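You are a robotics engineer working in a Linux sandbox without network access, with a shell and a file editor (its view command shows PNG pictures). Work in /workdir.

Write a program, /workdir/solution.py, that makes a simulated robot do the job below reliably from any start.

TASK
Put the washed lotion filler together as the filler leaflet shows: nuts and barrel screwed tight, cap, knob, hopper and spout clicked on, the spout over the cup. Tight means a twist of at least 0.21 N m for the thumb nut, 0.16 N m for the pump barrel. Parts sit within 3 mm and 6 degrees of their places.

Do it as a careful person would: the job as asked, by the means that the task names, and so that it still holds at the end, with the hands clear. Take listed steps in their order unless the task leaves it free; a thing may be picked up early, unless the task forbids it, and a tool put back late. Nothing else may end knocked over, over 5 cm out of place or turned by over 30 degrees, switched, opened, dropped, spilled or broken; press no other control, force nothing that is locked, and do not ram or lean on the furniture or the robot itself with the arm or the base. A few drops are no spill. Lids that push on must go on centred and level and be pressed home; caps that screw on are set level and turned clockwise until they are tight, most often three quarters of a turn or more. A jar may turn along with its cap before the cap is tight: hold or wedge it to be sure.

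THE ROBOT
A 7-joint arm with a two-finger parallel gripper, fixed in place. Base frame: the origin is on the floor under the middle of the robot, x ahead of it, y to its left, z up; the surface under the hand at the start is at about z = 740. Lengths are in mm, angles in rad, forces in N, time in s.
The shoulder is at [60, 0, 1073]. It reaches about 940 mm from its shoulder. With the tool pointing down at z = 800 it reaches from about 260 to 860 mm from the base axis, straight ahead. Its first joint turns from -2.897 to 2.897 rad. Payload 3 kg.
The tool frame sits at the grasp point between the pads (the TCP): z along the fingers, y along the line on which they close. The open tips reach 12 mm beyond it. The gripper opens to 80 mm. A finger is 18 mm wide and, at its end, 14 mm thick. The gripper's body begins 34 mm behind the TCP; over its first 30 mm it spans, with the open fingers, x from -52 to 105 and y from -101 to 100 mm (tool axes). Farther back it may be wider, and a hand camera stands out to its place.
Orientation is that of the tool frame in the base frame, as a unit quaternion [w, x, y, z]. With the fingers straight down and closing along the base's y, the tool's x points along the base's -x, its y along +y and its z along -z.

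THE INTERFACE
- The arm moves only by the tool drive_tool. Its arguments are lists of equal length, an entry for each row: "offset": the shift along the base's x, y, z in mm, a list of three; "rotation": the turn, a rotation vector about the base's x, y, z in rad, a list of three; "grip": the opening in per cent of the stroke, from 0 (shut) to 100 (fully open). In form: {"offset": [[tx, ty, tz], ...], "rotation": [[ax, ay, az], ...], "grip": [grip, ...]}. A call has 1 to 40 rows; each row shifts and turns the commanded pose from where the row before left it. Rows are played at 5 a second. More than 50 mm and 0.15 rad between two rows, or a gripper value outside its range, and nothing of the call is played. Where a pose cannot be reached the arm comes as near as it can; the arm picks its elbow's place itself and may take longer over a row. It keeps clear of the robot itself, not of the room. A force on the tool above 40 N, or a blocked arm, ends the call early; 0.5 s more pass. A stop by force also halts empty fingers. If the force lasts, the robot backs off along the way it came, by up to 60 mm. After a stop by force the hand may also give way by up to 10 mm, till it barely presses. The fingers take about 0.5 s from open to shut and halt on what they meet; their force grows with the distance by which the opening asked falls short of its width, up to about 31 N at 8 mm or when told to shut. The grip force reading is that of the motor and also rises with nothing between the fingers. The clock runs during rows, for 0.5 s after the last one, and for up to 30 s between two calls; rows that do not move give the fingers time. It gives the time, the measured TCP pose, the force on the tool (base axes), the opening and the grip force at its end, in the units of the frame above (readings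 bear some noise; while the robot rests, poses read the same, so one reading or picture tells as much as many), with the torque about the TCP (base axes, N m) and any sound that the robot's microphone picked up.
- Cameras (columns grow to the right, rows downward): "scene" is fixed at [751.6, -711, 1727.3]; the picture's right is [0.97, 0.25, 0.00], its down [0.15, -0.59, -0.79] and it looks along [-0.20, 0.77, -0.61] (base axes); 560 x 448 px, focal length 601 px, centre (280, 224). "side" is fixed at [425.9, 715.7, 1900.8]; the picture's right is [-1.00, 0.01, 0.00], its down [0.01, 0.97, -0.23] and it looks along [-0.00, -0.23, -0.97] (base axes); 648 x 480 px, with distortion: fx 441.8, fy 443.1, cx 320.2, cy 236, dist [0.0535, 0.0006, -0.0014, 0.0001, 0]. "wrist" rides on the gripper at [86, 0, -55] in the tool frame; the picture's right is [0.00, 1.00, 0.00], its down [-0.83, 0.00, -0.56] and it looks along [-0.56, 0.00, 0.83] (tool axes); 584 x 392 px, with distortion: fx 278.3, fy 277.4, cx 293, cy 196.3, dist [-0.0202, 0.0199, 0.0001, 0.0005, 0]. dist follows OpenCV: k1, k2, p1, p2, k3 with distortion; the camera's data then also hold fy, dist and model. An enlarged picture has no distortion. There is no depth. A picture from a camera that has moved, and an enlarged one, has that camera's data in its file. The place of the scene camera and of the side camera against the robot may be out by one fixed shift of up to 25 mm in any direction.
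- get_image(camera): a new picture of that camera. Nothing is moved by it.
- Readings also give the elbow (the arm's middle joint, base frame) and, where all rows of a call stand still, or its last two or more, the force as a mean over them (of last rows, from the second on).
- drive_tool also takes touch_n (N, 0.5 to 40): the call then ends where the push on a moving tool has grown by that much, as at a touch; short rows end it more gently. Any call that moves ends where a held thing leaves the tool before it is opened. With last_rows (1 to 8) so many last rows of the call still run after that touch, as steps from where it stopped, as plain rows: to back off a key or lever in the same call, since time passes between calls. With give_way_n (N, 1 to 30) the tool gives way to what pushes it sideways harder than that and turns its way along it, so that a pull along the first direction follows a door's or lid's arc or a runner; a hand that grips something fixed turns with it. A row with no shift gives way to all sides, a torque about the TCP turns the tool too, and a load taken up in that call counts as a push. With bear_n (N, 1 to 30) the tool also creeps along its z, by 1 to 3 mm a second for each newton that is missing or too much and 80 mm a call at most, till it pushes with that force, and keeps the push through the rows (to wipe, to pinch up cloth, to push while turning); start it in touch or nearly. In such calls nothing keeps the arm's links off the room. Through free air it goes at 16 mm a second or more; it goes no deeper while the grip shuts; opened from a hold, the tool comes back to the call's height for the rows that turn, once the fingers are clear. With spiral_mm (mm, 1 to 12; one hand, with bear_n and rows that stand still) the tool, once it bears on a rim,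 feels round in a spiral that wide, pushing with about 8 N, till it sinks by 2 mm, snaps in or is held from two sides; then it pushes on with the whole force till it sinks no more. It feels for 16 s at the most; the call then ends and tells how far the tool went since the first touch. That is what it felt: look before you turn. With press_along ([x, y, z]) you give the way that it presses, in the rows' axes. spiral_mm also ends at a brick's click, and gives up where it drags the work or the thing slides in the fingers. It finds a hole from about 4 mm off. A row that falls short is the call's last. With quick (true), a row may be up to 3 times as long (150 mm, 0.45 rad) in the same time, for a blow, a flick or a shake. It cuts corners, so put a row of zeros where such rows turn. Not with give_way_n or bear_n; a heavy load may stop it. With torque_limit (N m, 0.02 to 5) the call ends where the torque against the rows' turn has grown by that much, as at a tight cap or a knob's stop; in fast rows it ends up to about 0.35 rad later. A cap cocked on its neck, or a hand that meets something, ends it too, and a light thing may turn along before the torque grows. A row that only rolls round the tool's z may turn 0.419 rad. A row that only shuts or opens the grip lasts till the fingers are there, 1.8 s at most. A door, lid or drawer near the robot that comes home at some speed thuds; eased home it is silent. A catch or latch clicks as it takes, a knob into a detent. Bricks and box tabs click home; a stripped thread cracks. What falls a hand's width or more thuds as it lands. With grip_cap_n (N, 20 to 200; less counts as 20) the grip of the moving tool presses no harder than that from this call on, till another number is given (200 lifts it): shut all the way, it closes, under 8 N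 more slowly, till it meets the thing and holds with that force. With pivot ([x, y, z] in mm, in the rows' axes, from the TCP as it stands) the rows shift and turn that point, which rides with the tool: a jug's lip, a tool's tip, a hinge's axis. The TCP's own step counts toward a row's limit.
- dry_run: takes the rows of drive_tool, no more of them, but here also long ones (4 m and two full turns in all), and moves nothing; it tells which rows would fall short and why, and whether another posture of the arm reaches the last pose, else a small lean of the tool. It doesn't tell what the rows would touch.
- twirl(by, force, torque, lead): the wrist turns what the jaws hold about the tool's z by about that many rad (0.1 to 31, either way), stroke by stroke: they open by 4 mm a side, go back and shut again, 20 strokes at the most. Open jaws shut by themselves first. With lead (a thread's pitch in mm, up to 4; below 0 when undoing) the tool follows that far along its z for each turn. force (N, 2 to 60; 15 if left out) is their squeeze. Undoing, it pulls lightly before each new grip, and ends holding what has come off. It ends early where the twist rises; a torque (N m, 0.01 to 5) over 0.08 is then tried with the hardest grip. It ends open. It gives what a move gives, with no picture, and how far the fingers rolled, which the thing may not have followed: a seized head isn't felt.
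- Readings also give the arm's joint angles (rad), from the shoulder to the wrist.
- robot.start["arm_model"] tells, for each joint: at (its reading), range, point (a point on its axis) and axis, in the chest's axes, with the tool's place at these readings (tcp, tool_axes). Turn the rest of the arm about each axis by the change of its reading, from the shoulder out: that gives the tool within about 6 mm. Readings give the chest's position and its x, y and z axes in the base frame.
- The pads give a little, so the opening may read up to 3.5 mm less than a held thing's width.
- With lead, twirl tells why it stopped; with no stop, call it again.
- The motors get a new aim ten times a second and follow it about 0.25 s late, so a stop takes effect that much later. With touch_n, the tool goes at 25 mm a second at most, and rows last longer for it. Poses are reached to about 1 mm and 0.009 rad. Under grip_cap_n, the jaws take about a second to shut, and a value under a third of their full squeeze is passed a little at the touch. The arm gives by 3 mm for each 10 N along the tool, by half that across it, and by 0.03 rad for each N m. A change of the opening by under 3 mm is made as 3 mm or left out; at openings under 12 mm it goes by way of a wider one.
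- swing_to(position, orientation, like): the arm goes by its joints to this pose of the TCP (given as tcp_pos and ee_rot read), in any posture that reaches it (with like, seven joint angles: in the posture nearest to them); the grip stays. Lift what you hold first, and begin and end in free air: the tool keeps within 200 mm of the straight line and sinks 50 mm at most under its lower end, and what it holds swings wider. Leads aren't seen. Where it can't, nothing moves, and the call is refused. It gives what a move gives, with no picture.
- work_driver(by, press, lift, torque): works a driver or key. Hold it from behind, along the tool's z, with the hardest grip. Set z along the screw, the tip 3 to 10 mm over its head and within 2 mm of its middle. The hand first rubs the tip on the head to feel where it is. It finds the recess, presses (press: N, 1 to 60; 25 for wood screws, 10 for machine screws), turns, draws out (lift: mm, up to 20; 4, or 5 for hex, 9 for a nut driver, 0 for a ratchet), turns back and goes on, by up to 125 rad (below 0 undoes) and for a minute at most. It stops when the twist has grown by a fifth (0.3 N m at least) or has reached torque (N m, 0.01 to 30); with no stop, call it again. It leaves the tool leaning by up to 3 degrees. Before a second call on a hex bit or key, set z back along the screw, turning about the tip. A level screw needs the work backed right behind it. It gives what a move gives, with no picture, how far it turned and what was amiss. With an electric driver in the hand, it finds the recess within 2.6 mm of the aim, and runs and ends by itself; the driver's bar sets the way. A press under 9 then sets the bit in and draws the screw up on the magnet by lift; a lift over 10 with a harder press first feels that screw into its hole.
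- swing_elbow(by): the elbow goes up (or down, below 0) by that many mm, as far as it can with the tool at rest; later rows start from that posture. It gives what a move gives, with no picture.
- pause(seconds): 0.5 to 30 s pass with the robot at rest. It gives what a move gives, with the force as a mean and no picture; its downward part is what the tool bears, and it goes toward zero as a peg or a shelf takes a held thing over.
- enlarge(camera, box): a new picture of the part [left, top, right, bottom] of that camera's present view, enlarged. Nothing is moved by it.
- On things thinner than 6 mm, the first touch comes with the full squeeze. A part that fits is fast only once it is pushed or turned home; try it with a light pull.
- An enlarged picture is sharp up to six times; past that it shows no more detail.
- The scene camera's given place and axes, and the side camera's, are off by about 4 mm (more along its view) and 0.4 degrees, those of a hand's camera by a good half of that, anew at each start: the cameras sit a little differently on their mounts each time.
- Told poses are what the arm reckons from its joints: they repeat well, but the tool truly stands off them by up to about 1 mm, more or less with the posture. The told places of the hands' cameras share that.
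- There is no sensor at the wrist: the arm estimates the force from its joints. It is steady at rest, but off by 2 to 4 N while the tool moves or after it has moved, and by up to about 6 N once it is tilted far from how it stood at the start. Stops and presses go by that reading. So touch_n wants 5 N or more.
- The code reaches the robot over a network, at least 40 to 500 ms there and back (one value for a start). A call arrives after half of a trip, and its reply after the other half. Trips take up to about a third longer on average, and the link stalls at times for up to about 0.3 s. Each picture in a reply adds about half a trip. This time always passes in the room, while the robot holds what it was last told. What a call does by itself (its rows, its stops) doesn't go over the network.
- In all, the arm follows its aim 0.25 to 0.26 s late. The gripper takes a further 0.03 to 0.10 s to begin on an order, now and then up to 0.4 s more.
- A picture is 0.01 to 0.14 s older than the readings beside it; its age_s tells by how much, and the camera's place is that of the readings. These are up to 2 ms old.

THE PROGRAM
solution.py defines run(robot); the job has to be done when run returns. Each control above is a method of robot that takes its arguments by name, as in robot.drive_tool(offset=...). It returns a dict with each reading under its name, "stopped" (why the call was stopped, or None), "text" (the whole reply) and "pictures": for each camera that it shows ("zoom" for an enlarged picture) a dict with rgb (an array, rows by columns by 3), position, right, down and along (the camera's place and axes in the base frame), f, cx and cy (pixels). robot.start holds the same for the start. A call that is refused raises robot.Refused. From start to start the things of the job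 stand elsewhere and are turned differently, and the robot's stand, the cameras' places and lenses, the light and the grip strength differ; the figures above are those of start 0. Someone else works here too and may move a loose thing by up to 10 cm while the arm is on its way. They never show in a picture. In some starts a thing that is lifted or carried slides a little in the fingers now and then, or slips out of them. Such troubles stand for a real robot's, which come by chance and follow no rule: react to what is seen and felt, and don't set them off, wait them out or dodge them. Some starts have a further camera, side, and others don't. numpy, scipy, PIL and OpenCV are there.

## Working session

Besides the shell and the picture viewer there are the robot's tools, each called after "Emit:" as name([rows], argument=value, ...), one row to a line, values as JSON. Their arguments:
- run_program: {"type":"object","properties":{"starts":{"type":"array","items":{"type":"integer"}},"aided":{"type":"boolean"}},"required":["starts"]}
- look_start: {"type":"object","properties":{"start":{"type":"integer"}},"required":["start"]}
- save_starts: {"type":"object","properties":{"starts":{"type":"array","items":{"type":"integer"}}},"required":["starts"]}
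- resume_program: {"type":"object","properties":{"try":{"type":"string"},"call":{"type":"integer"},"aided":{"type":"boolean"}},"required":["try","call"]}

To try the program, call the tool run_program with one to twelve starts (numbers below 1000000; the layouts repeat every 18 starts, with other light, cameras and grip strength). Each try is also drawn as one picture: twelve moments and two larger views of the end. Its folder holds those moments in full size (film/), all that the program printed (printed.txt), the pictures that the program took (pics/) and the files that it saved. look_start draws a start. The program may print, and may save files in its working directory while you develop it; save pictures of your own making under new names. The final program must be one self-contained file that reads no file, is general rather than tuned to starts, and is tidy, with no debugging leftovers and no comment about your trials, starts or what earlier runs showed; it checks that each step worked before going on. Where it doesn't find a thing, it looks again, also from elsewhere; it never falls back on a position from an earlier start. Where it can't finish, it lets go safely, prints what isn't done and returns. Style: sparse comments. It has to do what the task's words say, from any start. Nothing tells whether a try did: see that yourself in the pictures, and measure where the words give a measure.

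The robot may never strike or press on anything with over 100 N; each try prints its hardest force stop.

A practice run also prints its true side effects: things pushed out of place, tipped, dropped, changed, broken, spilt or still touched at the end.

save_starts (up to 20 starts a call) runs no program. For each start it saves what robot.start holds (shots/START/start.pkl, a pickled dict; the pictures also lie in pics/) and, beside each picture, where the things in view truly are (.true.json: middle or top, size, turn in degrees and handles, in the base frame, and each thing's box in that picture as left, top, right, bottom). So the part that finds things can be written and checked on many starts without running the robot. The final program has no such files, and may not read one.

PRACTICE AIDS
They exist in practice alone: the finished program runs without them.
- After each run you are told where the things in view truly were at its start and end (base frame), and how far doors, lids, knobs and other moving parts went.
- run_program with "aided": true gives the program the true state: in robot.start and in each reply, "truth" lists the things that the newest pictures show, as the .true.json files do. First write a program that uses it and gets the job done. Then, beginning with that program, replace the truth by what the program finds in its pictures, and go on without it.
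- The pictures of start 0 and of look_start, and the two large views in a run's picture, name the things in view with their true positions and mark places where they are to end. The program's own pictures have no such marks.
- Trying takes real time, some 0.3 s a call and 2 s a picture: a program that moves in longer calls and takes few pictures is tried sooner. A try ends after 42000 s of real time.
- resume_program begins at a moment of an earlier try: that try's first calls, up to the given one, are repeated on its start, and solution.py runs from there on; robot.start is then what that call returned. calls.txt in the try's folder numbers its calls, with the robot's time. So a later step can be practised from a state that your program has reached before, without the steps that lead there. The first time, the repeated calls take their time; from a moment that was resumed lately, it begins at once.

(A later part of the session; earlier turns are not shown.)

Emit:
run_program(starts=[212,213,214,215,216,217,230,231,232,233,234,235], aided=false)

```text
start 212: the program ran to its end; ended at 1828 s after 780 calls; force stops 0; side effects: none; picture: runs/069_start212/film.png
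truly, at the start (base frame, mm): filler base middle [337.0, 481.0, 777.0], turned -46.0 degrees; valve block middle [171.0, 774.0, 759.0], turned -43.0 degrees; check valve middle [-59.0, 675.0, 759.0], turned -43.0 degrees; check valve middle [-1.0, 609.0, 759.0], turned -152.0 degrees; gasket middle [65.0, 660.0, 755.0], turned -43.0 degrees; port cover middle [118.0, 717.0, 766.0], turned -43.0 degrees; piston middle [548.0, 253.0, 812.0], turned -43.0 degrees; dose collar middle [568.0, 196.0, 753.0], turned 145.0 degrees; drip cup middle [401.0, 219.0, 756.0], turned -85.0 degrees; hopper lid middle [497.0, 336.0, 760.0], turned 140.0 degrees; thumb nut middle [32.0, 546.0, 754.0], turned -133.0 degrees; thumb nut middle [153.0, 444.0, 748.0], turned -137.0 degrees; pump barrel middle [639.0, 304.0, 764.0], turned -165.0 degrees; barrel cap middle [473.0, 173.0, 754.0], turned -43.0 degrees; plunger knob middle [540.0, 156.0, 758.0], turned 108.0 degrees; spout middle [663.0, 240.0, 778.0], turned -43.0 degrees
truly, at the end (base frame, mm): filler base middle [337.0, 480.0, 777.0], turned -46.0 degrees; valve block middle [366.0, 509.0, 765.0], turned -46.0 degrees; check valve middle [327.0, 548.0, 777.0], turned -68.0 degrees; check valve middle [403.0, 469.0, 777.0], turned -165.0 degrees; gasket middle [366.0, 508.0, 781.0], turned -46.0 degrees; port cover middle [366.0, 508.0, 796.0], turned -46.0 degrees; piston middle [365.0, 508.0, 872.0], turned -17.0 degrees; dose collar middle [365.0, 507.0, 902.0], turned -161.0 degrees; drip cup middle [350.0, 416.0, 762.0], turned -65.0 degrees; hopper lid middle [327.0, 548.0, 911.0], turned 52.0 degrees; thumb nut middle [436.0, 436.0, 801.0], turned 163.0 degrees; thumb nut middle [296.0, 580.0, 801.0],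 turned -150.0 degrees; pump barrel middle [366.0, 508.0, 841.0], turned -4.0 degrees; barrel cap middle [366.0, 508.0, 885.0], turned 1.0 degrees; plunger knob middle [365.0, 508.0, 939.0], turned 148.0 degrees; spout middle [379.0, 445.0, 827.0], turned -46.0 degrees
nut 1: the nut 1 is not where it was

start 213: the program ran to its end; ended at 1535 s after 633 calls; force stops 0; side effects: none; picture: runs/069_start213/film.png
truly, at the start (base frame, mm): filler base middle [472.0, 67.0, 777.0], turned -178.0 degrees; valve block middle [621.0, 379.0, 759.0], turned -87.0 degrees; check valve middle [382.0, 442.0, 759.0], turned 148.0 degrees; check valve middle [361.0, 394.0, 759.0], turned 54.0 degrees; gasket middle [466.0, 371.0, 755.0], turned -87.0 degrees; port cover middle [543.0, 375.0, 766.0], turned -87.0 degrees; piston middle [513.0, -248.0, 812.0], turned -90.0 degrees; dose collar middle [507.0, -304.0, 753.0], turned 15.0 degrees; drip cup middle [403.0, -156.0, 756.0], turned -90.0 degrees; hopper lid middle [508.0, -156.0, 760.0], turned -90.0 degrees; thumb nut middle [384.0, 323.0, 753.0], turned -148.0 degrees; thumb nut middle [430.0, 193.0, 748.0], turned -106.0 degrees; pump barrel middle [618.0, -259.0, 764.0], turned 139.0 degrees; barrel cap middle [395.0, -235.0, 754.0], turned -49.0 degrees; plunger knob middle [385.0, -352.0, 758.0], turned 109.0 degrees; spout middle [573.0, -349.0, 754.0], turned 123.0 degrees
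truly, at the end (base frame, mm): filler base middle [471.0, 68.0, 777.0], turned -178.0 degrees; valve block middle [473.0, 28.0, 765.0], turned -178.0 degrees; check valve middle [418.0, 26.0, 777.0], turned 104.0 degrees; check valve middle [528.0, 30.0, 777.0], turned 5.0 degrees; gasket middle [473.0, 28.0, 781.0], turned -178.0 degrees; port cover middle [472.0, 28.0, 796.0], turned -178.0 degrees; piston middle [472.0, 28.0, 872.0], turned -58.0 degrees; dose collar middle [472.0, 29.0, 902.0], turned 91.0 degrees; drip cup middle [415.0, 101.0, 762.0], turned 19.0 degrees; hopper lid middle [508.0, -156.0, 760.0], turned -90.0 degrees; thumb nut middle [373.0, 24.0, 801.0], turned 140.0 degrees; thumb nut middle [573.0, 31.0, 801.0], turned 147.0 degrees; pump barrel middle [472.0, 28.0, 841.0], turned -4.0 degrees; barrel cap middle [472.0, 28.0, 885.0], turned -28.0 degrees; plunger knob middle [472.0, 28.0, 939.0], turned 166.0 degrees; spout middle [400.0, -6.0, 826.0], turned -28.0 degrees
spout: the arm stopped on its way: out of reach
spout: the arm stopped on its way: out of reach
spout: the arm stopped on its way: out of reach
spout: the arm stopped on its way: out of reach
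spout: the arm stopped on its way: out of reach
spout: the arm stopped on its way: out of reach
spout: the arm stopped on its way: out of reach
spout: the arm stopped on its way: out of reach
spout: the arm stopped on its way: out of reach
spout: the arm stopped on its way: out of reach
Stopped: gave up on the spout. Not done: spout, hopper, lid.

start 214: the program ran to its end; ended at 2061 s after 801 calls; force stops 0; side effects: none; picture: runs/069_start214/film.png
truly, at the start (base frame, mm): filler base middle [345.0, 492.0, 777.0], turned -55.0 degrees; valve block middle [156.0, 772.0, 759.0], turned -40.0 degrees; check valve middle [-68.0, 658.0, 759.0], turned -40.0 degrees; check valve middle [-2.0, 628.0, 759.0], turned -44.0 degrees; gasket middle [57.0, 652.0, 755.0], turned -40.0 degrees; port cover middle [106.0, 712.0, 766.0], turned -40.0 degrees; piston middle [538.0, 258.0, 812.0], turned -45.0 degrees; dose collar middle [514.0, 158.0, 753.0], turned 24.0 degrees; drip cup middle [395.0, 245.0, 756.0], turned -45.0 degrees; hopper lid middle [494.0, 333.0, 760.0], turned -144.0 degrees; thumb nut middle [36.0, 573.0, 753.0], turned -40.0 degrees; thumb nut middle [187.0, 439.0, 748.0], turned -176.0 degrees; pump barrel middle [595.0, 310.0, 764.0], turned -100.0 degrees; barrel cap middle [460.0, 180.0, 754.0], turned -45.0 degrees; plunger knob middle [536.0, 88.0, 758.0], turned 141.0 degrees; spout middle [641.0, 176.0, 752.0], turned -163.0 degrees
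truly, at the end (base frame, mm): filler base middle [345.0, 491.0, 777.0], turned -55.0 degrees; valve block middle [377.0, 515.0, 765.0], turned -55.0 degrees; check valve middle [346.0, 560.0, 777.0], turned -76.0 degrees; check valve middle [409.0, 470.0, 777.0], turned -78.0 degrees; gasket middle [377.0, 514.0, 781.0], turned -55.0 degrees; port cover middle [377.0, 514.0, 796.0], turned -55.0 degrees; piston middle [376.0, 514.0, 872.0], turned -2.0 degrees; dose collar middle [376.0, 514.0, 902.0], turned 67.0 degrees; drip cup middle [347.0, 426.0, 762.0], turned -31.0 degrees; hopper lid middle [345.0, 559.0, 911.0], turned -92.0 degrees; thumb nut middle [320.0, 596.0, 801.0], turned -73.0 degrees; thumb nut middle [434.0, 432.0, 801.0], turned 97.0 degrees; pump barrel middle [377.0, 514.0, 841.0], turned 155.0 degrees; barrel cap middle [377.0, 514.0, 885.0], turned -12.0 degrees; plunger knob middle [376.0, 514.0, 939.0], turned -161.0 degrees; spout middle [380.0, 449.0, 827.0], turned -55.0 degrees
hopper: the hopper is not where it was

start 215: the program ran to its end; ended at 1858 s after 803 calls; force stops 0; side effects: none; picture: runs/069_start215/film.png
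truly, at the start (base frame, mm): filler base middle [306.0, 524.0, 777.0], turned -132.0 degrees; valve block middle [240.0, 812.0, 759.0], turned -57.0 degrees; check valve middle [-28.0, 768.0, 759.0], turned -23.0 degrees; check valve middle [28.0, 716.0, 759.0], turned -57.0 degrees; gasket middle [109.0, 728.0, 755.0], turned -57.0 degrees; port cover middle [174.0, 770.0, 766.0], turned -57.0 degrees; piston middle [538.0, 329.0, 812.0], turned -45.0 degrees; dose collar middle [564.0, 223.0, 753.0], turned -33.0 degrees; drip cup middle [395.0, 316.0, 756.0], turned -45.0 degrees; hopper lid middle [458.0, 371.0, 760.0], turned 127.0 degrees; thumb nut middle [65.0, 659.0, 753.0], turned -57.0 degrees; thumb nut middle [67.0, 606.0, 753.0], turned 31.0 degrees; pump barrel middle [615.0, 372.0, 764.0], turned -143.0 degrees; barrel cap middle [473.0, 238.0, 754.0], turned 24.0 degrees; plunger knob middle [525.0, 186.0, 758.0], turned -45.0 degrees; spout middle [687.0, 283.0, 752.0], turned -144.0 degrees
truly, at the end (base frame, mm): filler base middle [305.0, 524.0, 777.0], turned -132.0 degrees; valve block middle [336.0, 497.0, 765.0], turned -132.0 degrees; check valve middle [373.0, 537.0, 777.0], turned -53.0 degrees; check valve middle [299.0, 456.0, 777.0], turned -78.0 degrees; gasket middle [334.0, 497.0, 781.0], turned -133.0 degrees; port cover middle [335.0, 496.0, 796.0], turned -133.0 degrees; piston middle [335.0, 496.0, 872.0], turned -20.0 degrees; dose collar middle [334.0, 496.0, 902.0], turned 26.0 degrees; drip cup middle [242.0, 507.0, 762.0], turned -114.0 degrees; hopper lid middle [373.0, 537.0, 911.0], turned -69.0 degrees; thumb nut middle [402.0, 571.0, 801.0], turned -106.0 degrees; thumb nut middle [267.0, 423.0, 801.0],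 turned 15.0 degrees; pump barrel middle [335.0, 496.0, 841.0], turned -22.0 degrees; barrel cap middle [335.0, 496.0, 885.0], turned 25.0 degrees; plunger knob middle [335.0, 496.0, 939.0], turned -10.0 degrees; spout middle [273.0, 480.0, 827.0], turned -134.0 degrees
nut 1: the nut 1 is not where it was

start 216: the program ran to its end; ended at 2351 s after 1014 calls; force stops 0; side effects: none; picture: runs/069_start216/film.png
truly, at the start (base frame, mm): filler base middle [361.0, 452.0, 777.0], turned -46.0 degrees; valve block middle [213.0, 739.0, 759.0], turned -45.0 degrees; check valve middle [-35.0, 633.0, 759.0], turned 179.0 degrees; check valve middle [46.0, 601.0, 759.0], turned 134.0 degrees; gasket middle [103.0, 629.0, 755.0], turned -45.0 degrees; port cover middle [158.0, 684.0, 766.0], turned -45.0 degrees; piston middle [576.0, 221.0, 812.0], turned -45.0 degrees; dose collar middle [602.0, 112.0, 753.0], turned -135.0 degrees; drip cup middle [415.0, 220.0, 756.0], turned -117.0 degrees; hopper lid middle [501.0, 309.0, 760.0], turned -5.0 degrees; thumb nut middle [74.0, 553.0, 753.0], turned -45.0 degrees; thumb nut middle [213.0, 385.0, 748.0], turned -146.0 degrees; pump barrel middle [647.0, 292.0, 792.0], turned -45.0 degrees; barrel cap middle [498.0, 143.0, 754.0], turned -45.0 degrees; plunger knob middle [534.0, 97.0, 758.0], turned 118.0 degrees; spout middle [657.0, 210.0, 754.0], turned 82.0 degrees
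truly, at the end (base frame, mm): filler base middle [361.0, 451.0, 777.0], turned -46.0 degrees; valve block middle [389.0, 479.0, 765.0], turned -46.0 degrees; check valve middle [351.0, 519.0, 777.0], turned 154.0 degrees; check valve middle [428.0, 440.0, 777.0], turned 110.0 degrees; gasket middle [390.0, 479.0, 781.0], turned -46.0 degrees; port cover middle [390.0, 479.0, 796.0], turned -46.0 degrees; piston middle [389.0, 479.0, 872.0], turned -9.0 degrees; dose collar middle [389.0, 478.0, 902.0], turned -72.0 degrees; drip cup middle [374.0, 387.0, 762.0], turned -86.0 degrees; hopper lid middle [351.0, 519.0, 911.0], turned -92.0 degrees; thumb nut middle [459.0, 408.0, 801.0], turned -156.0 degrees; thumb nut middle [320.0, 551.0, 801.0], turned -135.0 degrees; pump barrel middle [390.0, 479.0, 841.0], turned 11.0 degrees; barrel cap middle [390.0, 479.0, 885.0], turned 34.0 degrees; plunger knob middle [389.0, 479.0, 939.0], turned 163.0 degrees; spout middle [403.0, 415.0, 827.0], turned -46.0 degrees
cup: the cup is not where it was
spout: the spout slipped out of the fingers
hopper: the hopper slipped out of the fingers

start 217: the program ran to its end; ended at 1989 s after 850 calls; force stops 0; side effects: none; picture: runs/069_start217/film.png
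truly, at the start (base frame, mm): filler base middle [340.0, 535.0, 777.0], turned -162.0 degrees; valve block middle [198.0, 810.0, 759.0], turned -54.0 degrees; check valve middle [-16.0, 746.0, 759.0], turned -96.0 degrees; check valve middle [-8.0, 701.0, 759.0], turned -54.0 degrees; gasket middle [72.0, 718.0, 755.0], turned -54.0 degrees; port cover middle [111.0, 787.0, 766.0], turned 117.0 degrees; piston middle [538.0, 329.0, 812.0], turned -45.0 degrees; dose collar middle [537.0, 243.0, 753.0], turned -168.0 degrees; drip cup middle [401.0, 303.0, 756.0], turned 139.0 degrees; hopper lid middle [448.0, 375.0, 760.0], turned 155.0 degrees; thumb nut middle [32.0, 646.0, 753.0], turned -54.0 degrees; thumb nut middle [87.0, 573.0, 753.0], turned -107.0 degrees; pump barrel middle [571.0, 379.0, 764.0], turned 53.0 degrees; barrel cap middle [460.0, 251.0, 754.0], turned -45.0 degrees; plunger knob middle [603.0, 325.0, 758.0], turned 132.0 degrees; spout middle [643.0, 288.0, 754.0], turned -145.0 degrees
truly, at the end (base frame, mm): filler base middle [340.0, 535.0, 777.0], turned -163.0 degrees; valve block middle [353.0, 497.0, 765.0], turned -163.0 degrees; check valve middle [405.0, 514.0, 777.0], turned -146.0 degrees; check valve middle [300.0, 481.0, 777.0], turned -80.0 degrees; gasket middle [352.0, 498.0, 781.0], turned -163.0 degrees; port cover middle [352.0, 497.0, 796.0], turned -163.0 degrees; piston middle [352.0, 496.0, 872.0], turned -20.0 degrees; dose collar middle [352.0, 496.0, 902.0], turned -73.0 degrees; drip cup middle [278.0, 552.0, 762.0], turned -174.0 degrees; hopper lid middle [405.0, 514.0, 911.0], turned -70.0 degrees; thumb nut middle [448.0, 526.0, 801.0], turned -157.0 degrees; thumb nut middle [257.0, 467.0, 801.0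], turned 157.0 degrees; pump barrel middle [352.0, 497.0, 841.0], turned -55.0 degrees; barrel cap middle [352.0, 497.0, 885.0], turned -22.0 degrees; plunger knob middle [352.0, 496.0, 939.0], turned -129.0 degrees; spout middle [289.0, 513.0, 827.0], turned -163.0 degrees

start 230: the program ran to its end; ended at 1991 s after 807 calls; force stops 0; side effects: none; picture: runs/069_start230/film.png
truly, at the start (base frame, mm): filler base middle [337.0, 481.0, 777.0], turned -46.0 degrees; valve block middle [171.0, 774.0, 759.0], turned -43.0 degrees; check valve middle [-59.0, 675.0, 759.0], turned -43.0 degrees; check valve middle [-1.0, 609.0, 759.0], turned -152.0 degrees; gasket middle [65.0, 660.0, 755.0], turned -43.0 degrees; port cover middle [118.0, 717.0, 766.0], turned -43.0 degrees; piston middle [548.0, 253.0, 812.0], turned -43.0 degrees; dose collar middle [568.0, 196.0, 753.0], turned 145.0 degrees; drip cup middle [401.0, 219.0, 756.0], turned -85.0 degrees; hopper lid middle [497.0, 336.0, 760.0], turned 140.0 degrees; thumb nut middle [32.0, 546.0, 754.0], turned -133.0 degrees; thumb nut middle [153.0, 444.0, 748.0], turned -137.0 degrees; pump barrel middle [639.0, 304.0, 764.0], turned -165.0 degrees; barrel cap middle [473.0, 173.0, 754.0], turned -43.0 degrees; plunger knob middle [540.0, 156.0, 758.0], turned 108.0 degrees; spout middle [663.0, 240.0, 778.0], turned -43.0 degrees
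truly, at the end (base frame, mm): filler base middle [337.0, 481.0, 777.0], turned -46.0 degrees; valve block middle [365.0, 508.0, 765.0], turned -46.0 degrees; check valve middle [327.0, 548.0, 777.0], turned -65.0 degrees; check valve middle [404.0, 469.0, 777.0], turned -159.0 degrees; gasket middle [366.0, 508.0, 781.0], turned -46.0 degrees; port cover middle [366.0, 508.0, 796.0], turned -46.0 degrees; piston middle [366.0, 509.0, 872.0], turned -5.0 degrees; dose collar middle [366.0, 509.0, 902.0], turned -153.0 degrees; drip cup middle [350.0, 417.0, 762.0], turned -52.0 degrees; hopper lid middle [327.0, 547.0, 911.0], turned 46.0 degrees; thumb nut middle [436.0, 437.0, 801.0], turned 67.0 degrees; thumb nut middle [296.0, 580.0, 801.0], turned -152.0 degrees; pump barrel middle [366.0, 508.0, 841.0], turned 63.0 degrees; barrel cap middle [366.0, 508.0, 885.0], turned -4.0 degrees; plunger knob middle [366.0, 509.0, 939.0], turned 150.0 degrees; spout middle [380.0, 445.0, 827.0], turned -46.0 degrees
barrel: the barrel slipped out of the fingers

start 231: the program ran to its end; ended at 2023 s after 776 calls; force stops 0; side effects: none; picture: runs/069_start231/film.png
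truly, at the start (base frame, mm): filler base middle [472.0, 67.0, 777.0], turned -178.0 degrees; valve block middle [621.0, 378.0, 759.0], turned -87.0 degrees; check valve middle [382.0, 442.0, 759.0], turned 148.0 degrees; check valve middle [361.0, 394.0, 759.0], turned 54.0 degrees; gasket middle [466.0, 371.0, 755.0], turned -87.0 degrees; port cover middle [544.0, 375.0, 766.0], turned -87.0 degrees; piston middle [513.0, -248.0, 812.0], turned -90.0 degrees; dose collar middle [507.0, -304.0, 753.0], turned 15.0 degrees; drip cup middle [403.0, -156.0, 756.0], turned -90.0 degrees; hopper lid middle [508.0, -156.0, 760.0], turned -90.0 degrees; thumb nut middle [384.0, 323.0, 753.0], turned -148.0 degrees; thumb nut middle [431.0, 193.0, 748.0], turned -106.0 degrees; pump barrel middle [618.0, -259.0, 764.0], turned 139.0 degrees; barrel cap middle [395.0, -235.0, 754.0], turned -50.0 degrees; plunger knob middle [385.0, -352.0, 758.0], turned 109.0 degrees; spout middle [573.0, -349.0, 754.0], turned 123.0 degrees
truly, at the end (base frame, mm): filler base middle [471.0, 68.0, 777.0], turned -178.0 degrees; valve block middle [472.0, 27.0, 765.0], turned -178.0 degrees; check valve middle [418.0, 25.0, 777.0], turned 93.0 degrees; check valve middle [527.0, 30.0, 777.0], turned 19.0 degrees; gasket middle [472.0, 27.0, 781.0], turned -178.0 degrees; port cover middle [473.0, 28.0, 796.0], turned -178.0 degrees; piston middle [473.0, 29.0, 872.0], turned -54.0 degrees; dose collar middle [472.0, 29.0, 902.0], turned 161.0 degrees; drip cup middle [415.0, 101.0, 762.0], turned 18.0 degrees; hopper lid middle [508.0, -156.0, 760.0], turned -90.0 degrees; thumb nut middle [373.0, 24.0, 801.0], turned 135.0 degrees; thumb nut middle [573.0, 32.0, 801.0], turned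 152.0 degrees; pump barrel middle [473.0, 28.0, 841.0], turned -25.0 degrees; barrel cap middle [473.0, 28.0, 885.0], turned 18.0 degrees; plunger knob middle [473.0, 29.0, 939.0], turned 165.0 degrees; spout middle [401.0, -6.0, 826.0], turned -27.0 degrees
block: the block slipped out of the fingers
spout: the arm stopped on its way: out of reach
spout: the arm stopped on its way: out of reach
spout: the arm stopped on its way: out of reach
spout: the arm stopped on its way: out of reach
spout: the arm stopped on its way: out of reach
spout: the arm stopped on its way: out of reach
spout: the arm stopped on its way: out of reach
spout: the arm stopped on its way: out of reach
spout: the arm stopped on its way: out of reach
spout: the arm stopped on its way: out of reach
Stopped: gave up on the spout. Not done: spout, hopper, lid.

start 232: the program ran to its end; ended at 2003 s after 836 calls; force stops 0; side effects: none; picture: runs/069_start232/film.png
truly, at the start (base frame, mm): filler base middle [345.0, 492.0, 777.0], turned -55.0 degrees; valve block middle [156.0, 772.0, 759.0], turned -40.0 degrees; check valve middle [-68.0, 658.0, 759.0], turned -40.0 degrees; check valve middle [-2.0, 628.0, 759.0], turned -44.0 degrees; gasket middle [57.0, 652.0, 755.0], turned -40.0 degrees; port cover middle [106.0, 712.0, 766.0], turned -40.0 degrees; piston middle [538.0, 258.0, 812.0], turned -45.0 degrees; dose collar middle [514.0, 158.0, 753.0], turned 24.0 degrees; drip cup middle [395.0, 245.0, 756.0], turned -45.0 degrees; hopper lid middle [494.0, 333.0, 760.0], turned -144.0 degrees; thumb nut middle [36.0, 573.0, 753.0], turned -40.0 degrees; thumb nut middle [187.0, 439.0, 748.0], turned -176.0 degrees; pump barrel middle [595.0,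 310.0, 764.0], turned -100.0 degrees; barrel cap middle [460.0, 180.0, 754.0], turned -45.0 degrees; plunger knob middle [536.0, 88.0, 758.0], turned 141.0 degrees; spout middle [641.0, 176.0, 752.0], turned -163.0 degrees
truly, at the end (base frame, mm): filler base middle [345.0, 492.0, 777.0], turned -55.0 degrees; valve block middle [377.0, 514.0, 765.0], turned -55.0 degrees; check valve middle [346.0, 559.0, 777.0], turned -76.0 degrees; check valve middle [409.0, 469.0, 777.0], turned -81.0 degrees; gasket middle [378.0, 515.0, 781.0], turned -55.0 degrees; port cover middle [378.0, 515.0, 796.0], turned -55.0 degrees; piston middle [378.0, 515.0, 872.0], turned -5.0 degrees; dose collar middle [378.0, 516.0, 902.0], turned 76.0 degrees; drip cup middle [348.0, 427.0, 762.0], turned -28.0 degrees; hopper lid middle [347.0, 560.0, 911.0], turned -109.0 degrees; thumb nut middle [435.0, 432.0, 801.0], turned -159.0 degrees; thumb nut middle [321.0, 597.0, 801.0], turned 157.0 degrees; pump barrel middle [378.0, 515.0, 841.0], turned -71.0 degrees; barrel cap middle [378.0, 515.0, 885.0], turned 35.0 degrees; plunger knob middle [378.0, 515.0, 939.0], turned -161.0 degrees; spout middle [381.0, 450.0, 827.0], turned -55.0 degrees
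nut 1: the nut 1 is not where it was

start 233: the program ran to its end; ended at 2227 s after 857 calls; force stops 0; side effects: none; picture: runs/069_start233/film.png
truly, at the start (base frame, mm): filler base middle [306.0, 524.0, 777.0], turned -132.0 degrees; valve block middle [240.0, 812.0, 759.0], turned -57.0 degrees; check valve middle [-28.0, 768.0, 759.0], turned -23.0 degrees; check valve middle [28.0, 716.0, 759.0], turned -57.0 degrees; gasket middle [109.0, 728.0, 755.0], turned -57.0 degrees; port cover middle [174.0, 770.0, 766.0], turned -57.0 degrees; piston middle [538.0, 329.0, 812.0], turned -45.0 degrees; dose collar middle [564.0, 223.0, 753.0], turned -33.0 degrees; drip cup middle [395.0, 316.0, 756.0], turned -45.0 degrees; hopper lid middle [457.0, 371.0, 760.0], turned 127.0 degrees; thumb nut middle [65.0, 659.0, 753.0], turned -57.0 degrees; thumb nut middle [67.0, 606.0, 753.0], turned 31.0 degrees; pump barrel middle [615.0, 372.0, 764.0], turned -143.0 degrees; barrel cap middle [473.0, 238.0, 754.0], turned 24.0 degrees; plunger knob middle [525.0, 186.0, 758.0], turned -45.0 degrees; spout middle [687.0, 283.0, 752.0], turned -144.0 degrees
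truly, at the end (base frame, mm): filler base middle [305.0, 524.0, 777.0], turned -133.0 degrees; valve block middle [335.0, 497.0, 765.0], turned -133.0 degrees; check valve middle [373.0, 537.0, 777.0], turned -59.0 degrees; check valve middle [298.0, 456.0, 777.0], turned -83.0 degrees; gasket middle [334.0, 497.0, 781.0], turned -133.0 degrees; port cover middle [335.0, 496.0, 796.0], turned -133.0 degrees; piston middle [335.0, 496.0, 872.0], turned -10.0 degrees; dose collar middle [335.0, 495.0, 902.0], turned 19.0 degrees; drip cup middle [242.0, 507.0, 762.0], turned -120.0 degrees; hopper lid middle [373.0, 537.0, 911.0], turned -70.0 degrees; thumb nut middle [267.0, 423.0, 801.0], turned -116.0 degrees; thumb nut middle [403.0, 570.0, 801.0], turned 21.0 degrees; pump barrel middle [335.0, 496.0, 841.0], turned -66.0 degrees; barrel cap middle [335.0, 496.0, 885.0], turned 79.0 degrees; plunger knob middle [335.0, 496.0, 939.0], turned -7.0 degrees; spout middle [273.0, 479.0, 827.0], turned -133.0 degrees
lid: the lid is not where it was

start 234: the program ran to its end; ended at 2044 s after 865 calls; force stops 0; side effects: none; picture: runs/069_start234/film.png
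truly, at the start (base frame, mm): filler base middle [361.0, 452.0, 777.0], turned -46.0 degrees; valve block middle [213.0, 739.0, 759.0], turned -45.0 degrees; check valve middle [-35.0, 633.0, 759.0], turned 179.0 degrees; check valve middle [46.0, 601.0, 759.0], turned 134.0 degrees; gasket middle [103.0, 629.0, 755.0], turned -45.0 degrees; port cover middle [158.0, 684.0, 766.0], turned -45.0 degrees; piston middle [576.0, 221.0, 812.0], turned -45.0 degrees; dose collar middle [602.0, 112.0, 753.0], turned -135.0 degrees; drip cup middle [415.0, 220.0, 756.0], turned -117.0 degrees; hopper lid middle [501.0, 309.0, 760.0], turned -5.0 degrees; thumb nut middle [74.0, 553.0, 753.0], turned -45.0 degrees; thumb nut middle [213.0, 385.0, 748.0], turned -146.0 degrees; pump barrel middle [647.0, 292.0, 792.0], turned -45.0 degrees; barrel cap middle [498.0, 143.0, 754.0], turned -45.0 degrees; plunger knob middle [534.0, 97.0, 758.0], turned 118.0 degrees; spout middle [657.0, 210.0, 754.0], turned 82.0 degrees
truly, at the end (base frame, mm): filler base middle [361.0, 452.0, 777.0], turned -46.0 degrees; valve block middle [389.0, 480.0, 765.0], turned -46.0 degrees; check valve middle [428.0, 440.0, 777.0], turned 126.0 degrees; check valve middle [352.0, 520.0, 777.0], turned 114.0 degrees; gasket middle [390.0, 480.0, 781.0], turned -46.0 degrees; port cover middle [390.0, 479.0, 796.0], turned -46.0 degrees; piston middle [390.0, 479.0, 872.0], turned -1.0 degrees; dose collar middle [390.0, 478.0, 902.0], turned -70.0 degrees; drip cup middle [374.0, 388.0, 762.0], turned -77.0 degrees; hopper lid middle [352.0, 519.0, 911.0], turned -78.0 degrees; thumb nut middle [320.0, 551.0, 801.0], turned -76.0 degrees; thumb nut middle [459.0, 408.0, 801.0], turned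 136.0 degrees; pump barrel middle [390.0, 479.0, 841.0], turned 10.0 degrees; barrel cap middle [390.0, 479.0, 885.0], turned 23.0 degrees; plunger knob middle [390.0, 479.0, 939.0], turned 171.0 degrees; spout middle [403.0, 415.0, 827.0], turned -46.0 degrees
gasket: the gasket does not sit in its place

start 235: the program ran to its end; ended at 1979 s after 843 calls; force stops 0; side effects: none; picture: runs/069_start235/film.png
truly, at the start (base frame, mm): filler base middle [340.0, 535.0, 777.0], turned -162.0 degrees; valve block middle [198.0, 810.0, 759.0], turned -54.0 degrees; check valve middle [-16.0, 746.0, 759.0], turned -96.0 degrees; check valve middle [-8.0, 701.0, 759.0], turned -54.0 degrees; gasket middle [72.0, 718.0, 755.0], turned -54.0 degrees; port cover middle [111.0, 787.0, 766.0], turned 117.0 degrees; piston middle [538.0, 329.0, 812.0], turned -45.0 degrees; dose collar middle [537.0, 243.0, 753.0], turned -168.0 degrees; drip cup middle [401.0, 303.0, 756.0], turned 139.0 degrees; hopper lid middle [448.0, 375.0, 760.0], turned 155.0 degrees; thumb nut middle [32.0, 646.0, 753.0], turned -54.0 degrees; thumb nut middle [87.0, 573.0, 753.0], turned -107.0 degrees; pump barrel middle [571.0, 379.0, 764.0], turned 53.0 degrees; barrel cap middle [460.0, 251.0, 754.0], turned -45.0 degrees; plunger knob middle [603.0, 325.0, 758.0], turned 132.0 degrees; spout middle [643.0, 288.0, 754.0], turned -145.0 degrees
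truly, at the end (base frame, mm): filler base middle [341.0, 534.0, 777.0], turned -162.0 degrees; valve block middle [354.0, 496.0, 765.0], turned -163.0 degrees; check valve middle [406.0, 513.0, 777.0], turned -145.0 degrees; check valve middle [302.0, 479.0, 777.0], turned -85.0 degrees; gasket middle [353.0, 496.0, 781.0], turned -163.0 degrees; port cover middle [353.0, 496.0, 796.0], turned -163.0 degrees; piston middle [353.0, 496.0, 872.0], turned -16.0 degrees; dose collar middle [353.0, 496.0, 902.0], turned -110.0 degrees; drip cup middle [279.0, 551.0, 762.0], turned 178.0 degrees; hopper lid middle [406.0, 513.0, 911.0], turned 144.0 degrees; thumb nut middle [449.0, 526.0, 801.0], turned -161.0 degrees; thumb nut middle [258.0, 466.0, 801.0], turned 156.0 degrees; pump barrel middle [353.0, 496.0, 841.0], turned 5.0 degrees; barrel cap middle [353.0, 496.0, 885.0], turned -15.0 degrees; plunger knob middle [353.0, 496.0, 939.0], turned -124.0 degrees; spout middle [291.0, 512.0, 827.0], turned -162.0 degrees
```

```bash
cd /workdir; ls -d runs/*start159 runs/*start141 runs/*start33 runs/*start15; cat src/60_plan.py
```

```text
runs/023_start33
runs/049_start141
runs/057_start159
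# ---------------------------------------------------------------- room to move

ROOMY = 25.0


class Boxes:
    def __init__(self, rows):
        low, high = (np.array([row[k] for row in rows], float) for k in (0, 1))
        middle, half = (low + high) / 2, (high - low) / 2
        axes = rot([EY * (row[2] if len(row) > 2 else 0.0) for row in rows]).swapaxes(1, 2)
        signs = np.array(list(itertools.product((-1, 1), repeat=3)))
        self.corners = (middle[:, None] + (signs * half[:, None]) @ axes).reshape(-1, 3)
        self.low, self.high = self.corners.min(axis=0)[:, None] - ROOMY, self.corners.max(axis=0)[:, None] + ROOMY
        self.axes, self.middle, self.half = axes, axes @ middle[..., None], half[..., None]

    def distance(self, points, T=np.eye(4)):
        """The least distance of the points from the boxes laid at the pose T, up to ROOMY."""
        local = T[:3, :3].T @ points.T - (T[:3, 3] @ T[:3, :3])[:, None]
        local = local[:, np.all((local > self.low) & (local < self.high), axis=0)]
        d = np.abs(self.axes @ local - self.middle) - self.half
        return float((np.sqrt((np.maximum(d, 0) ** 2).sum(axis=1)) + np.minimum(d.max(axis=1), 0)).min(initial=ROOMY))


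HAND_BOXES = Boxes(HAND)


def least(values, need):
    """The least of the values, or minus infinity as soon as one is less than is needed."""
    lowest = ROOMY
    for value in values:
        if value < need:
            return -np.inf
        lowest = min(lowest, value)
    return lowest


@functools.lru_cache(None)
def finger_boxes(opening, solid=False):
    """Both fingers at an opening; if solid, with the gap between them filled."""
    rows = [((a[0], 0 if solid else a[1] + opening / 2, a[2]), (b[0], b[1] + opening / 2, b[2])) for a, b in FINGER]
    return Boxes(rows + [((a[0], -b[1], a[2]), (b[0], -a[1], b[2])) for a, b in rows])


# ---------------------------------------------------------------- holds

TOP_LEANS = (0, -0.2, 0.2, -0.33, 0.33, -0.46, 0.46, -0.6, 0.6)
SIDE_LEANS = (0.72, 0.82, 0.95, 1.1, 1.3, 1.57, 1.85, 2.2, 2.4, 2.65)
# For holds from the top: the width between the pads, and the heights of the grasp point, the best first.
TOP = {"block": (50, 22, 28), "valve": (12, 32.5), "gasket": (50, 9, 12.3), "cover": (28.2, 24.8), "nut": (29.4, 15, 19.5),
       "barrel": (38, 86, 95), "piston": (10, 128), "cap": (45, 18, 21), "collar": (24, 18), "knob": (32, 21, 25.5),
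       "cup": (52, 22, 25), "hopper": (58, 102, 110), "lid": (18, 28)}
# The same for holds from the side, and for those by a rim.
SIDE = {"valve": (12, 21), "nut": (29.4, 11, 8), "barrel": (38, 62, 45, 78, 28), "piston": (10, 40, 70), "cap": (45, 9, 6, 12),
        "collar": (24, 8, 5, 11), "knob": (32, 17.5, 14), "cup": (52, 11, 7, 15), "hopper": (58, 70, 88, 54), "lid": (18, 22),
        "spout": (24, 19)}
RIM = {"valve": (22.6, 4.5), "lid": (59, 8.5)}
TUBE = pose(EZ * 62.1, rot(EX * np.pi / 2))
# How much wider than a part the fingers may open beside it, and the merit of that.
PLAY = ((12, 1.0), (7, 0.7), (4.5, 0.4))


class Hold:
    """The tool's pose in a part's frame, the width between the pads there, and the openings to come and go with."""

    def __init__(self, T, width, openings, merit):
        self.T, self.width, self.openings, self.merit = T, width, openings, merit
        self.can_press = np.linalg.norm(T[:2, 3]) < 15


class Grasp:
    """A hold as it is taken at one place: with the part's turn about its axis, and with one opening."""

    def __init__(self, hold, spin, opening):
        self.hold, self.spin, self.opening = hold, spin, opening


def fitting(kind, width, tools, merit):
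    """Holds at those of the tool poses that the hand can take without meeting the part itself."""
    found = []
    for T in tools:
        skin = apply(inv(T), SHAPES[kind].skin)
        swept = np.vstack([skin + EZ * back for back in range(0, 61, 12)])
        openings = [(width + play, share) for play, share in PLAY if finger_boxes(width + play).distance(swept) > 1.5]
        if openings and HAND_BOXES.distance(swept) > 3 and finger_boxes(width).distance(skin) > -1.5:
            found.append(Hold(T, width, openings, merit))
    return found


def top_holds(kind, along=0.0, merit=1.0):
    width, *heights = (50, 13) if kind == "cover" and along else TOP[kind]
    found = []
    for rank, height in enumerate(heights):
        tools = [pose([along, 0, height - 12 + 12 * np.cos(lean) + 9 * abs(np.sin(lean))], fingers_down(spin, lean))
                 for lean in TOP_LEANS for spin in ((0, np.pi) if kind == "cover" else (0,))]
        found += fitting(kind, width, tools, merit * (0.3 if kind == "gasket" else 0.6) ** rank)
    return found


def from_side(height, back, spins, leans):
    """Tool poses at a round bar along z, the camera on either side."""
    return [backed(pose(EZ * height, fingers_down(spin + turn, side * lean)), back)
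            for spin in spins for lean in leans for side, turn in ((1, 0), (-1, np.pi))]


@functools.lru_cache(None)
def holds(kind):
    """All the ways to hold a part, but for turns that leave it looking the same; straight from the top first."""
    found = top_holds(kind) if kind in TOP else []
    for along in {"block": (-18, 18), "gasket": (-25, 25, -45, 45, -65, 65, -90, 90)}.get(kind, ()):
        found += top_holds(kind, along, 0.65 - abs(along) / 200)
    spins = 0.1 + np.r_[np.arange(12) * np.pi / 6, -0.2, np.pi - 0.2] if kind == "spout" else (0,)
    for table, merit in ((SIDE, 0.9), (RIM, 0.5)):
        width, *heights = table.get(kind, (0,))
        for rank, height in enumerate(heights):
            for back, share in ((6, 1.0), (8, 0.6)) if width < 35 else ((0, 1.0), (6, 0.7)):
                found += fitting(kind, width, from_side(height, back, spins, SIDE_LEANS), (merit - 0.1 * rank) * share)
    for along, merit in ((20, 0.5), (32, 0.5), (50, 0.4)) if kind == "spout" else ():
        above = from_side(along, -3, -np.pi / 2 + np.array([0, -0.3, 0.3]), np.pi / 2 + np.r_[TOP_LEANS, -0.8, 0.8])
        flat = from_side(along, 7, (0, np.pi), np.pi / 2 + np.array([-0.4, -0.1, 0.2]))
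        found += fitting(kind, 9, TUBE @ np.array(above), merit) + fitting(kind, 9, TUBE @ np.array(flat), 0.6 * merit)
    return found


def spins_of(kind, T):
    """The turns about its own axis that leave a part looking the same; the first has its y level."""
    count = SYMMETRY[kind]
    first = np.arctan2(T[2, 1], T[2, 0]) if count > 2 else 0.0
    return np.array([pose(R=rot(EZ * (first + 2 * np.pi * k / count))) for k in range(count)])


def ease(tools):
    """From 1 for fingers straight down to 0 for poses that put the hand into the table."""
    tilt = np.arccos(np.clip(-tools[..., 2, 2], -1, 1))
    lowest = (tools[..., 2, :3] @ HAND_BOXES.corners.T).min(axis=-1) + tools[..., 2, 3]
    return (1 - 0.45 * tilt) * (1 - 0.6 * np.abs(tools[..., 2, 1])) * (tilt < 1.4) * (lowest > TABLE + 6)


class Site:
    """A place where a part is taken or left.

    The part enters it at the height rise and is let go at the height rest: once it touches, or else
    in the air if it is to fall. The pose is in the frame of the target, if there is one. Where the
    part is to be pressed on, it is best held near its axis. If need be, the fingers may brush what
    lies beside a part that is taken. Where the part topples, the plan ends at the cost still to go.
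    """

    def __init__(self, local, target=None, rise=10.0, rest=0.0, fall=False, press=False, brush=False, to_go=np.inf):
        self.local, self.target, self.rise, self.rest = local, target, rise, rest
        self.fall, self.press, self.brush, self.to_go = fall, press, brush, to_go

    def at(self, scene, height=0.0):
        return shifted(scene.places[self.target] @ self.local if self.target else self.local, EZ * height)


class Planner:
    """Chooses holds and ways that have room."""

    def __init__(self, arm, scene):
        self.arm, self.chain, self.scene = arm, arm.chain, scene
        self.shunned = []

    def points(self, skip, near):
        """Points on everything but the named parts, and those of them that the hand can meet at the given places."""
        points = np.vstack([self.scene.cloud(name for name in self.scene.places if name not in skip), self.scene.fence])
        return points, points[np.all((points > near.min(axis=0) - 220) & (points < near.max(axis=0) + 220), axis=1)]

    def hand_room(self, tool, close, known, load=None):
        """The clearance of the hand and its load; it counts threefold from what is known exactly."""
        room = min(HAND_BOXES.distance(close, tool), 3 * HAND_BOXES.distance(known, tool),
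                   apply(tool, HAND_BOXES.corners)[:, 2].min() - TRAY)
        if load is not None:
            shape, T = load[0], tool @ load[1]
            inner = apply(inv(T), np.vstack([close, known]))
            inner = inner[np.all(np.abs(inner - shape.middle) < np.ptp(shape.skin, axis=0) / 2 + ROOMY, axis=1)]
            room = min(room, shape.distance(inner).min() if len(inner) else ROOMY, apply(T, shape.skin)[:, 2].min() - TRAY)
        return room

    def finger_room(self, tool, points, fingers):
        tips = apply(tool, fingers.corners)
        return min(fingers.distance(points, tool), 3 * (tips[:, 2] - self.scene.floor(tips)).min())

    def arm_room(self, joints, points):
        """The clearance of the wrist and forearm in each posture."""
        room = np.full(len(joints), ROOMY)
        for starts, ends, radius in self.chain.links(joints):
            lowest = np.minimum(starts[:, 2], ends[:, 2]) - radius - 4
            room = np.minimum(room, lowest - TRAY - 4)
            tall = points[points[:, 2] > lowest.min(initial=9999) - ROOMY].T
            for k, (a, b) in enumerate(zip(starts, ends) if tall.size else ()):
                d = tall - a[:, None]
                d -= np.outer(b - a, np.clip((b - a) @ d / max((b - a) @ (b - a), 1e-6), 0, 1))
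                room[k] = min(room[k], np.sqrt((d * d).sum(axis=0).min()) - radius - 4)
        return room

    def rate(self, tools, openings, skip=(), target=None, rises=(), backs=(), watch=None, load=None, brush=False, need=3,
             widths=None):
        """The merit of each tool pose with the poses above and behind it that lead there (0 if it won't do), and its opening.

        Each pose has a list of openings to choose from, with their merits, and may have a width that the fingers shut to.
        """
        tools = np.array(tools)
        merit, opened = ease(tools) * (self.chain.stretch(tools) < 720), np.zeros(len(tools))
        points, close = self.points((*skip, target), tools[:, :3, 3])
        known, ways, rooms = self.scene.cloud([target]), {}, {}
        around = np.vstack([close, known])
        around = around[np.all((around > tools[:, :3, 3].min(axis=0) - 150) & (around < tools[:, :3, 3].max(axis=0) + 150), axis=1)]
        for k in np.flatnonzero(merit):
            way = [tools[k]] + [shifted(tools[k], EZ * d) for d in rises] + [backed(tools[k], d) for d in backs]
            rooms[k] = least((self.hand_room(tool, close, known, load) for tool in way), need)
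            best = 0.0
            for opening, share in openings[k] if rooms[k] > 0 else ():
                if share > best:
                    room = least((self.finger_room(tool, around, finger_boxes(round(opening))) for tool in way), -2 if brush else 0.8)
                    share *= np.interp(room, (-2.1, -2, 0.7, 0.8, 4), (0, 0.03, 0.12, 0.36, 1))
                    best, opened[k] = max((best, opened[k]), (share, opening))
            merit[k] *= best
            if best:
                ways[k] = np.array(way)
            if best and widths:
                merit[k] *= np.interp(finger_boxes(round(widths[k])).distance(around, tools[k]), (-1, 0), (0.03, 1))
        if not ways:
            return merit, opened
        joints, reach = self.chain.solve(np.concatenate(list(ways.values())))
        for (k, way), q, slack in zip(ways.items(), np.split(joints, len(ways)), reach.reshape(len(ways), -1).min(axis=1)):
            room = min(rooms[k], self.arm_room(q, np.vstack([points, known])).min()) if slack > 0 else 0
            merit[k] *= (room >= 3) * min(room / 15, 1) * min(0.3 + 2 * slack, 1) * (1 - 0.02 * abs(q[0, 6]))
            if watch is not None and merit[k]:
                merit[k] *= 0.3 + 0.7 * self.scene.visible(watch, (way[-1] @ self.arm.mount)[:3, 3], skip)
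            for bad in self.shunned:
                between = inv(bad) @ way
                if np.linalg.norm(between[:, :3, 3], axis=1).min() < 15 and np.linalg.norm(rotvec(between[0, :3, :3])) < 0.35:
                    merit[k] *= 0.4
        return merit, opened

    def merits(self, tools, opening, *args, **options):
        return self.rate(tools, [[(opening, 1.0)]] * len(tools), *args, **options)[0] if tools else np.zeros(0)

    def regrade(self, name, grasp):
        """The merit of a grasp on a part as it now lies."""
        tool = self.scene.places[name] @ grasp.spin @ grasp.hold.T
        return self.merits([tool], grasp.opening, [name], backs=(25,), brush=True, widths=[grasp.hold.width])[0]

    def grade(self, name, site, options):
        """The merit and the best grasp for each of the holds at a site."""
        T = site.at(self.scene, site.rest)
        spins = spins_of(kind_of(name), T)
        merit, opened = (a.reshape(len(options), -1) for a in self.rate(
            np.concatenate([T @ spins @ hold.T for hold in options]), [hold.openings for hold in options for _ in spins],
            [name], site.target, (site.rise - site.rest + 20,), (25, 50, 75), apply(T, shape_of(name).edges[::5, :3]),
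            brush=site.brush, widths=[hold.width for hold in options for _ in spins]))
        merit[[site.press and not hold.can_press for hold in options]] *= 0.17
        return merit.max(axis=1), [Grasp(hold, spins[k], row[k]) for hold, k, row in zip(options, merit.argmax(axis=1), opened)]

    def stopovers(self, name, seat):
        """Sites where a part can be left for a new hold; a fallen one may be left at a tilt to topple towards upright."""
        kind, shape, now, sites = kind_of(name), shape_of(name), tilt_of(self.scene.places[name]), []

        def spread(T, **options):
            radius = np.linalg.norm(apply(T, shape.skin)[:, :2], axis=1).max() + 10 * bool(options)
            return [Site(pose(spot, rot(EZ * k * np.pi / 6)) @ T, **options)
                    for spot in self.scene.free_spots(name, radius) for k in range(1 if abs(T[2, 2]) > 0.99 else 12)]

        for pattern in () if kind in STRIPS else patterns(kind, True) + patterns(kind, False):
            tilt = tilt_of(pattern.rest)
            if tilt < max(2.6, now + 0.3) and (tilt > 0.3 or kind != "spout"):
                sites += spread(pattern.rest)
        for tilt in (0.35, 0.55, 0.7, 0.95, 1.65, 1.85) if seat and kind not in STRIPS and len(patterns(kind, True)) == 1 else ():
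            T = turned(pose(-shape.middle), EY * tilt, np.zeros(3))
            after = tilt_of(shape.rested(T, 0.0))
            if after < now - 0.7:
                T = shifted(T, -EZ * apply(T, shape.skin)[:, 2].min())
                sites += spread(T, rest=4.0, fall=True, to_go=8 + 12 * after + 10 * abs(tilt - after))
        if kind == "spout" and seat:
            sites += [Site(turned(seat.local, EZ * k * np.pi / 6), seat.target, seat.rise, seat.rest + 2, fall=True)
                      for k in range(-1, 8)]
        return sites

    def next_move(self, name, seat):
        """The next move of a part towards its seat, or without a seat to any free place, and the merit of the whole way.

        The cheapest chain of sites is taken with hopeful merits, which are checked until all on it are true ones.
        """
        kind, options = kind_of(name), holds(kind_of(name))
        skin = self.scene.cloud([name])
        here = shifted(self.scene.places[name], EZ * np.clip((self.scene.floor(skin) - skin[:, 2]).max(), 0, 1))
        elsewhere = [site for site in self.stopovers(name, seat)
                     if np.abs(apply(site.at(self.scene), SHAPES[kind].skin) - skin).max() > 10]
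        sites = [Site(here, rise=15.0, brush=True)] + [seat] * bool(seat) + elsewhere
        to_go = np.array([0.0 if site is seat else site.to_go if seat or not k else 3 - 3 * site.local[2, 2]
                          for k, site in enumerate(sites)])
        tools, worth = np.array([hold.T for hold in options]), np.array([hold.merit for hold in options])
        places = [site.at(self.scene, site.rest) for site in sites]
        merit = np.array([ease(T @ spins_of(kind, T)[:, None] @ tools).max(axis=0) for T in places])
        merit[1:] *= 0.75
        links, grasps = np.array([(worth * row * merit).max(axis=1) for row in merit]), {}
        while True:
            cost = np.where(to_go[:, None] < np.inf, np.inf, 4 + 1 / np.maximum(links, 1e-9))
            totals = [to_go]
            for _ in range(4):
                totals.append(np.minimum((cost + totals[-1]).min(axis=1), totals[-1]))
            if totals[-1][0] > 250:
                log('plan', name, 'merit 0.00 seat None')  #dev
                return 0.0, None
            chain = [0]
            for total in totals[-2::-1]:
                if len(chain) == 1 or to_go[chain[-1]] == np.inf:
                    chain.append(int(np.argmin(cost[chain[-1]] + total)))
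            legs = [(a, b, np.argsort(-worth * merit[a] * merit[b], kind="stable")) for a, b in zip(chain, chain[1:])]
            unsure = [(site, order) for a, b, order in legs for site in (a, b) if (site, order[0]) not in grasps]
            if not unsure:
                break
            site, order = min(unsure, key=lambda pair: pair[0])
            batch = [k for k in order[:12] if (site, k) not in grasps][:4 if SYMMETRY[kind] > 2 else 12]
            merit[site, batch], found = self.grade(name, sites[site], [options[k] for k in batch])
            grasps.update(zip(((site, k) for k in batch), found))
            links[site] = links[:, site] = (worth * merit[site] * merit).max(axis=1)
        goal, k = chain[1], legs[0][2][0]
        log('plan', name, f'merit {1 / (totals[-1][0] - 4):.2f}', 'seat' if sites[goal] is seat else f'via {sites[goal].target} ' + show(places[goal]), (options[k].T[:3, 3], round(float(np.arccos(-options[k].T[2, 2])), 2), [float(grasps[s, k].opening - options[k].width) for s in (0, goal)], [round(float(links[a, b]), 2) for a, b, _ in legs]))  #dev
        return 1 / (totals[-1][0] - 4), (grasps[0, k], sites[goal], grasps[goal, k])

    def obstacles(self, name, site, movable):
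        """The fewest of the movable parts that keep the hand from a good hold on a part at a site."""
        T, options = site.at(self.scene, site.rest), holds(kind_of(name))
        spins = spins_of(kind_of(name), T)
        tools = np.concatenate([T @ spins @ hold.T for hold in options])
        chosen = np.argsort(-ease(tools) * np.repeat([hold.merit for hold in options], len(spins)))[:120]
        openings = [options[k // len(spins)].openings for k in chosen]
        near = [other for other in movable if other != name and np.linalg.norm(self.scene.places[other][:2, 3] - T[:2, 3]) < 260]
        free, *singly = (self.rate(tools[chosen], openings, {name, *near} - {kept}, site.target, backs=(25, 50, 75))[0]
                         for kept in [None] + near)
        blocks = np.reshape(singly, (len(near), len(chosen))) < 0.45 * free
        return list(itertools.compress(near, blocks[:, np.argmax(free * 0.3 ** blocks.sum(axis=0))]))

    def route(self, goal, opening, load):
        """The lowest way to the goal that has room, in three legs: up, across and down."""
        chain, start, fingers = self.chain, self.arm.tool, finger_boxes(round(opening), True)
        first, last = chain.angles(start, self.arm.joints), chain.angles(goal, chain.solve(goal[None])[0][0])
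        a, b = start[:3, 3], goal[:3, 3]
        span = np.linalg.norm((b - a)[:2])
        t = np.linspace(0, 1, int(max(span / 15, np.abs(last - first).max() / 0.1)) + 3)[:, None]
        bulge = np.abs(np.sin(np.pi * t)) ** 0.6
        line = (a + t * (b - a)) * [1, 1, 0]
        radius = np.linalg.norm(line, axis=1, keepdims=True)
        stretch = max(700, chain.stretch(start), chain.stretch(goal))
        points, _ = self.points((), line)

        def clear(way, need):
            rooms = (min(self.hand_room(tool, points, points[:0], load), self.finger_room(tool, points, fingers)) for tool in way)
            return least(rooms, need) > 0

        lowest = max(min(a[2], b[2]), TABLE + 165 if load is None and span > 60 else 0)
        for height in np.arange(lowest, max(lowest + 1, 1200), 20):
            tops = np.maximum([a[2], b[2]], height)
            up, down = (np.array([shifted(T, EZ * d) for d in np.linspace(0, top - T[2, 3], int((top - T[2, 3]) / 20 + 1.95))])
                        for T, top in zip((start, goal), tops))
            up, down = chain.draw_in(up, stretch), chain.draw_in(down, stretch)
            aside = [tool for leg in (up, down) for tool in leg if np.linalg.norm(tool[:2, 3] - leg[0, :2, 3]) > 3]
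            for upright, pull in ((0, 0), (0, 40), (1, 0), (1, 50), (1, 120)) if clear(aside, 3) else ():
                way = np.tile(np.eye(4), (len(t), 1, 1))
                way[:, :3, 3] = unit(line) * np.maximum(radius - pull * bulge, min(radius[0], radius[-1], 430))
                way[:, 2, 3] = np.linspace(*tops, len(t))
                angles = first + t * (last - first)
                azimuth = chain.azimuth(way)[:, None]
                angles[:, :1] += azimuth - azimuth[0] - t * (azimuth[-1] - azimuth[0])
                angles[:, 1:] *= 1 - upright * bulge
                way[:, :3, :3] = Rotation.from_euler("ZYX", angles).as_matrix() @ FLIP
                joints, reach = chain.solve(chain.draw_in(way, stretch))
                if reach[1:].min() > -0.06 and np.abs(np.diff(joints, axis=0)).max() < 0.45:
                    if clear(way, 17) and self.arm_room(joints, points).min() > 17:
                        return up[1:], way[1:], down[-2::-1]
                    break
        raise Failed("there is no way with room")ls: cannot access 'runs/*start15': No such file or directory
```

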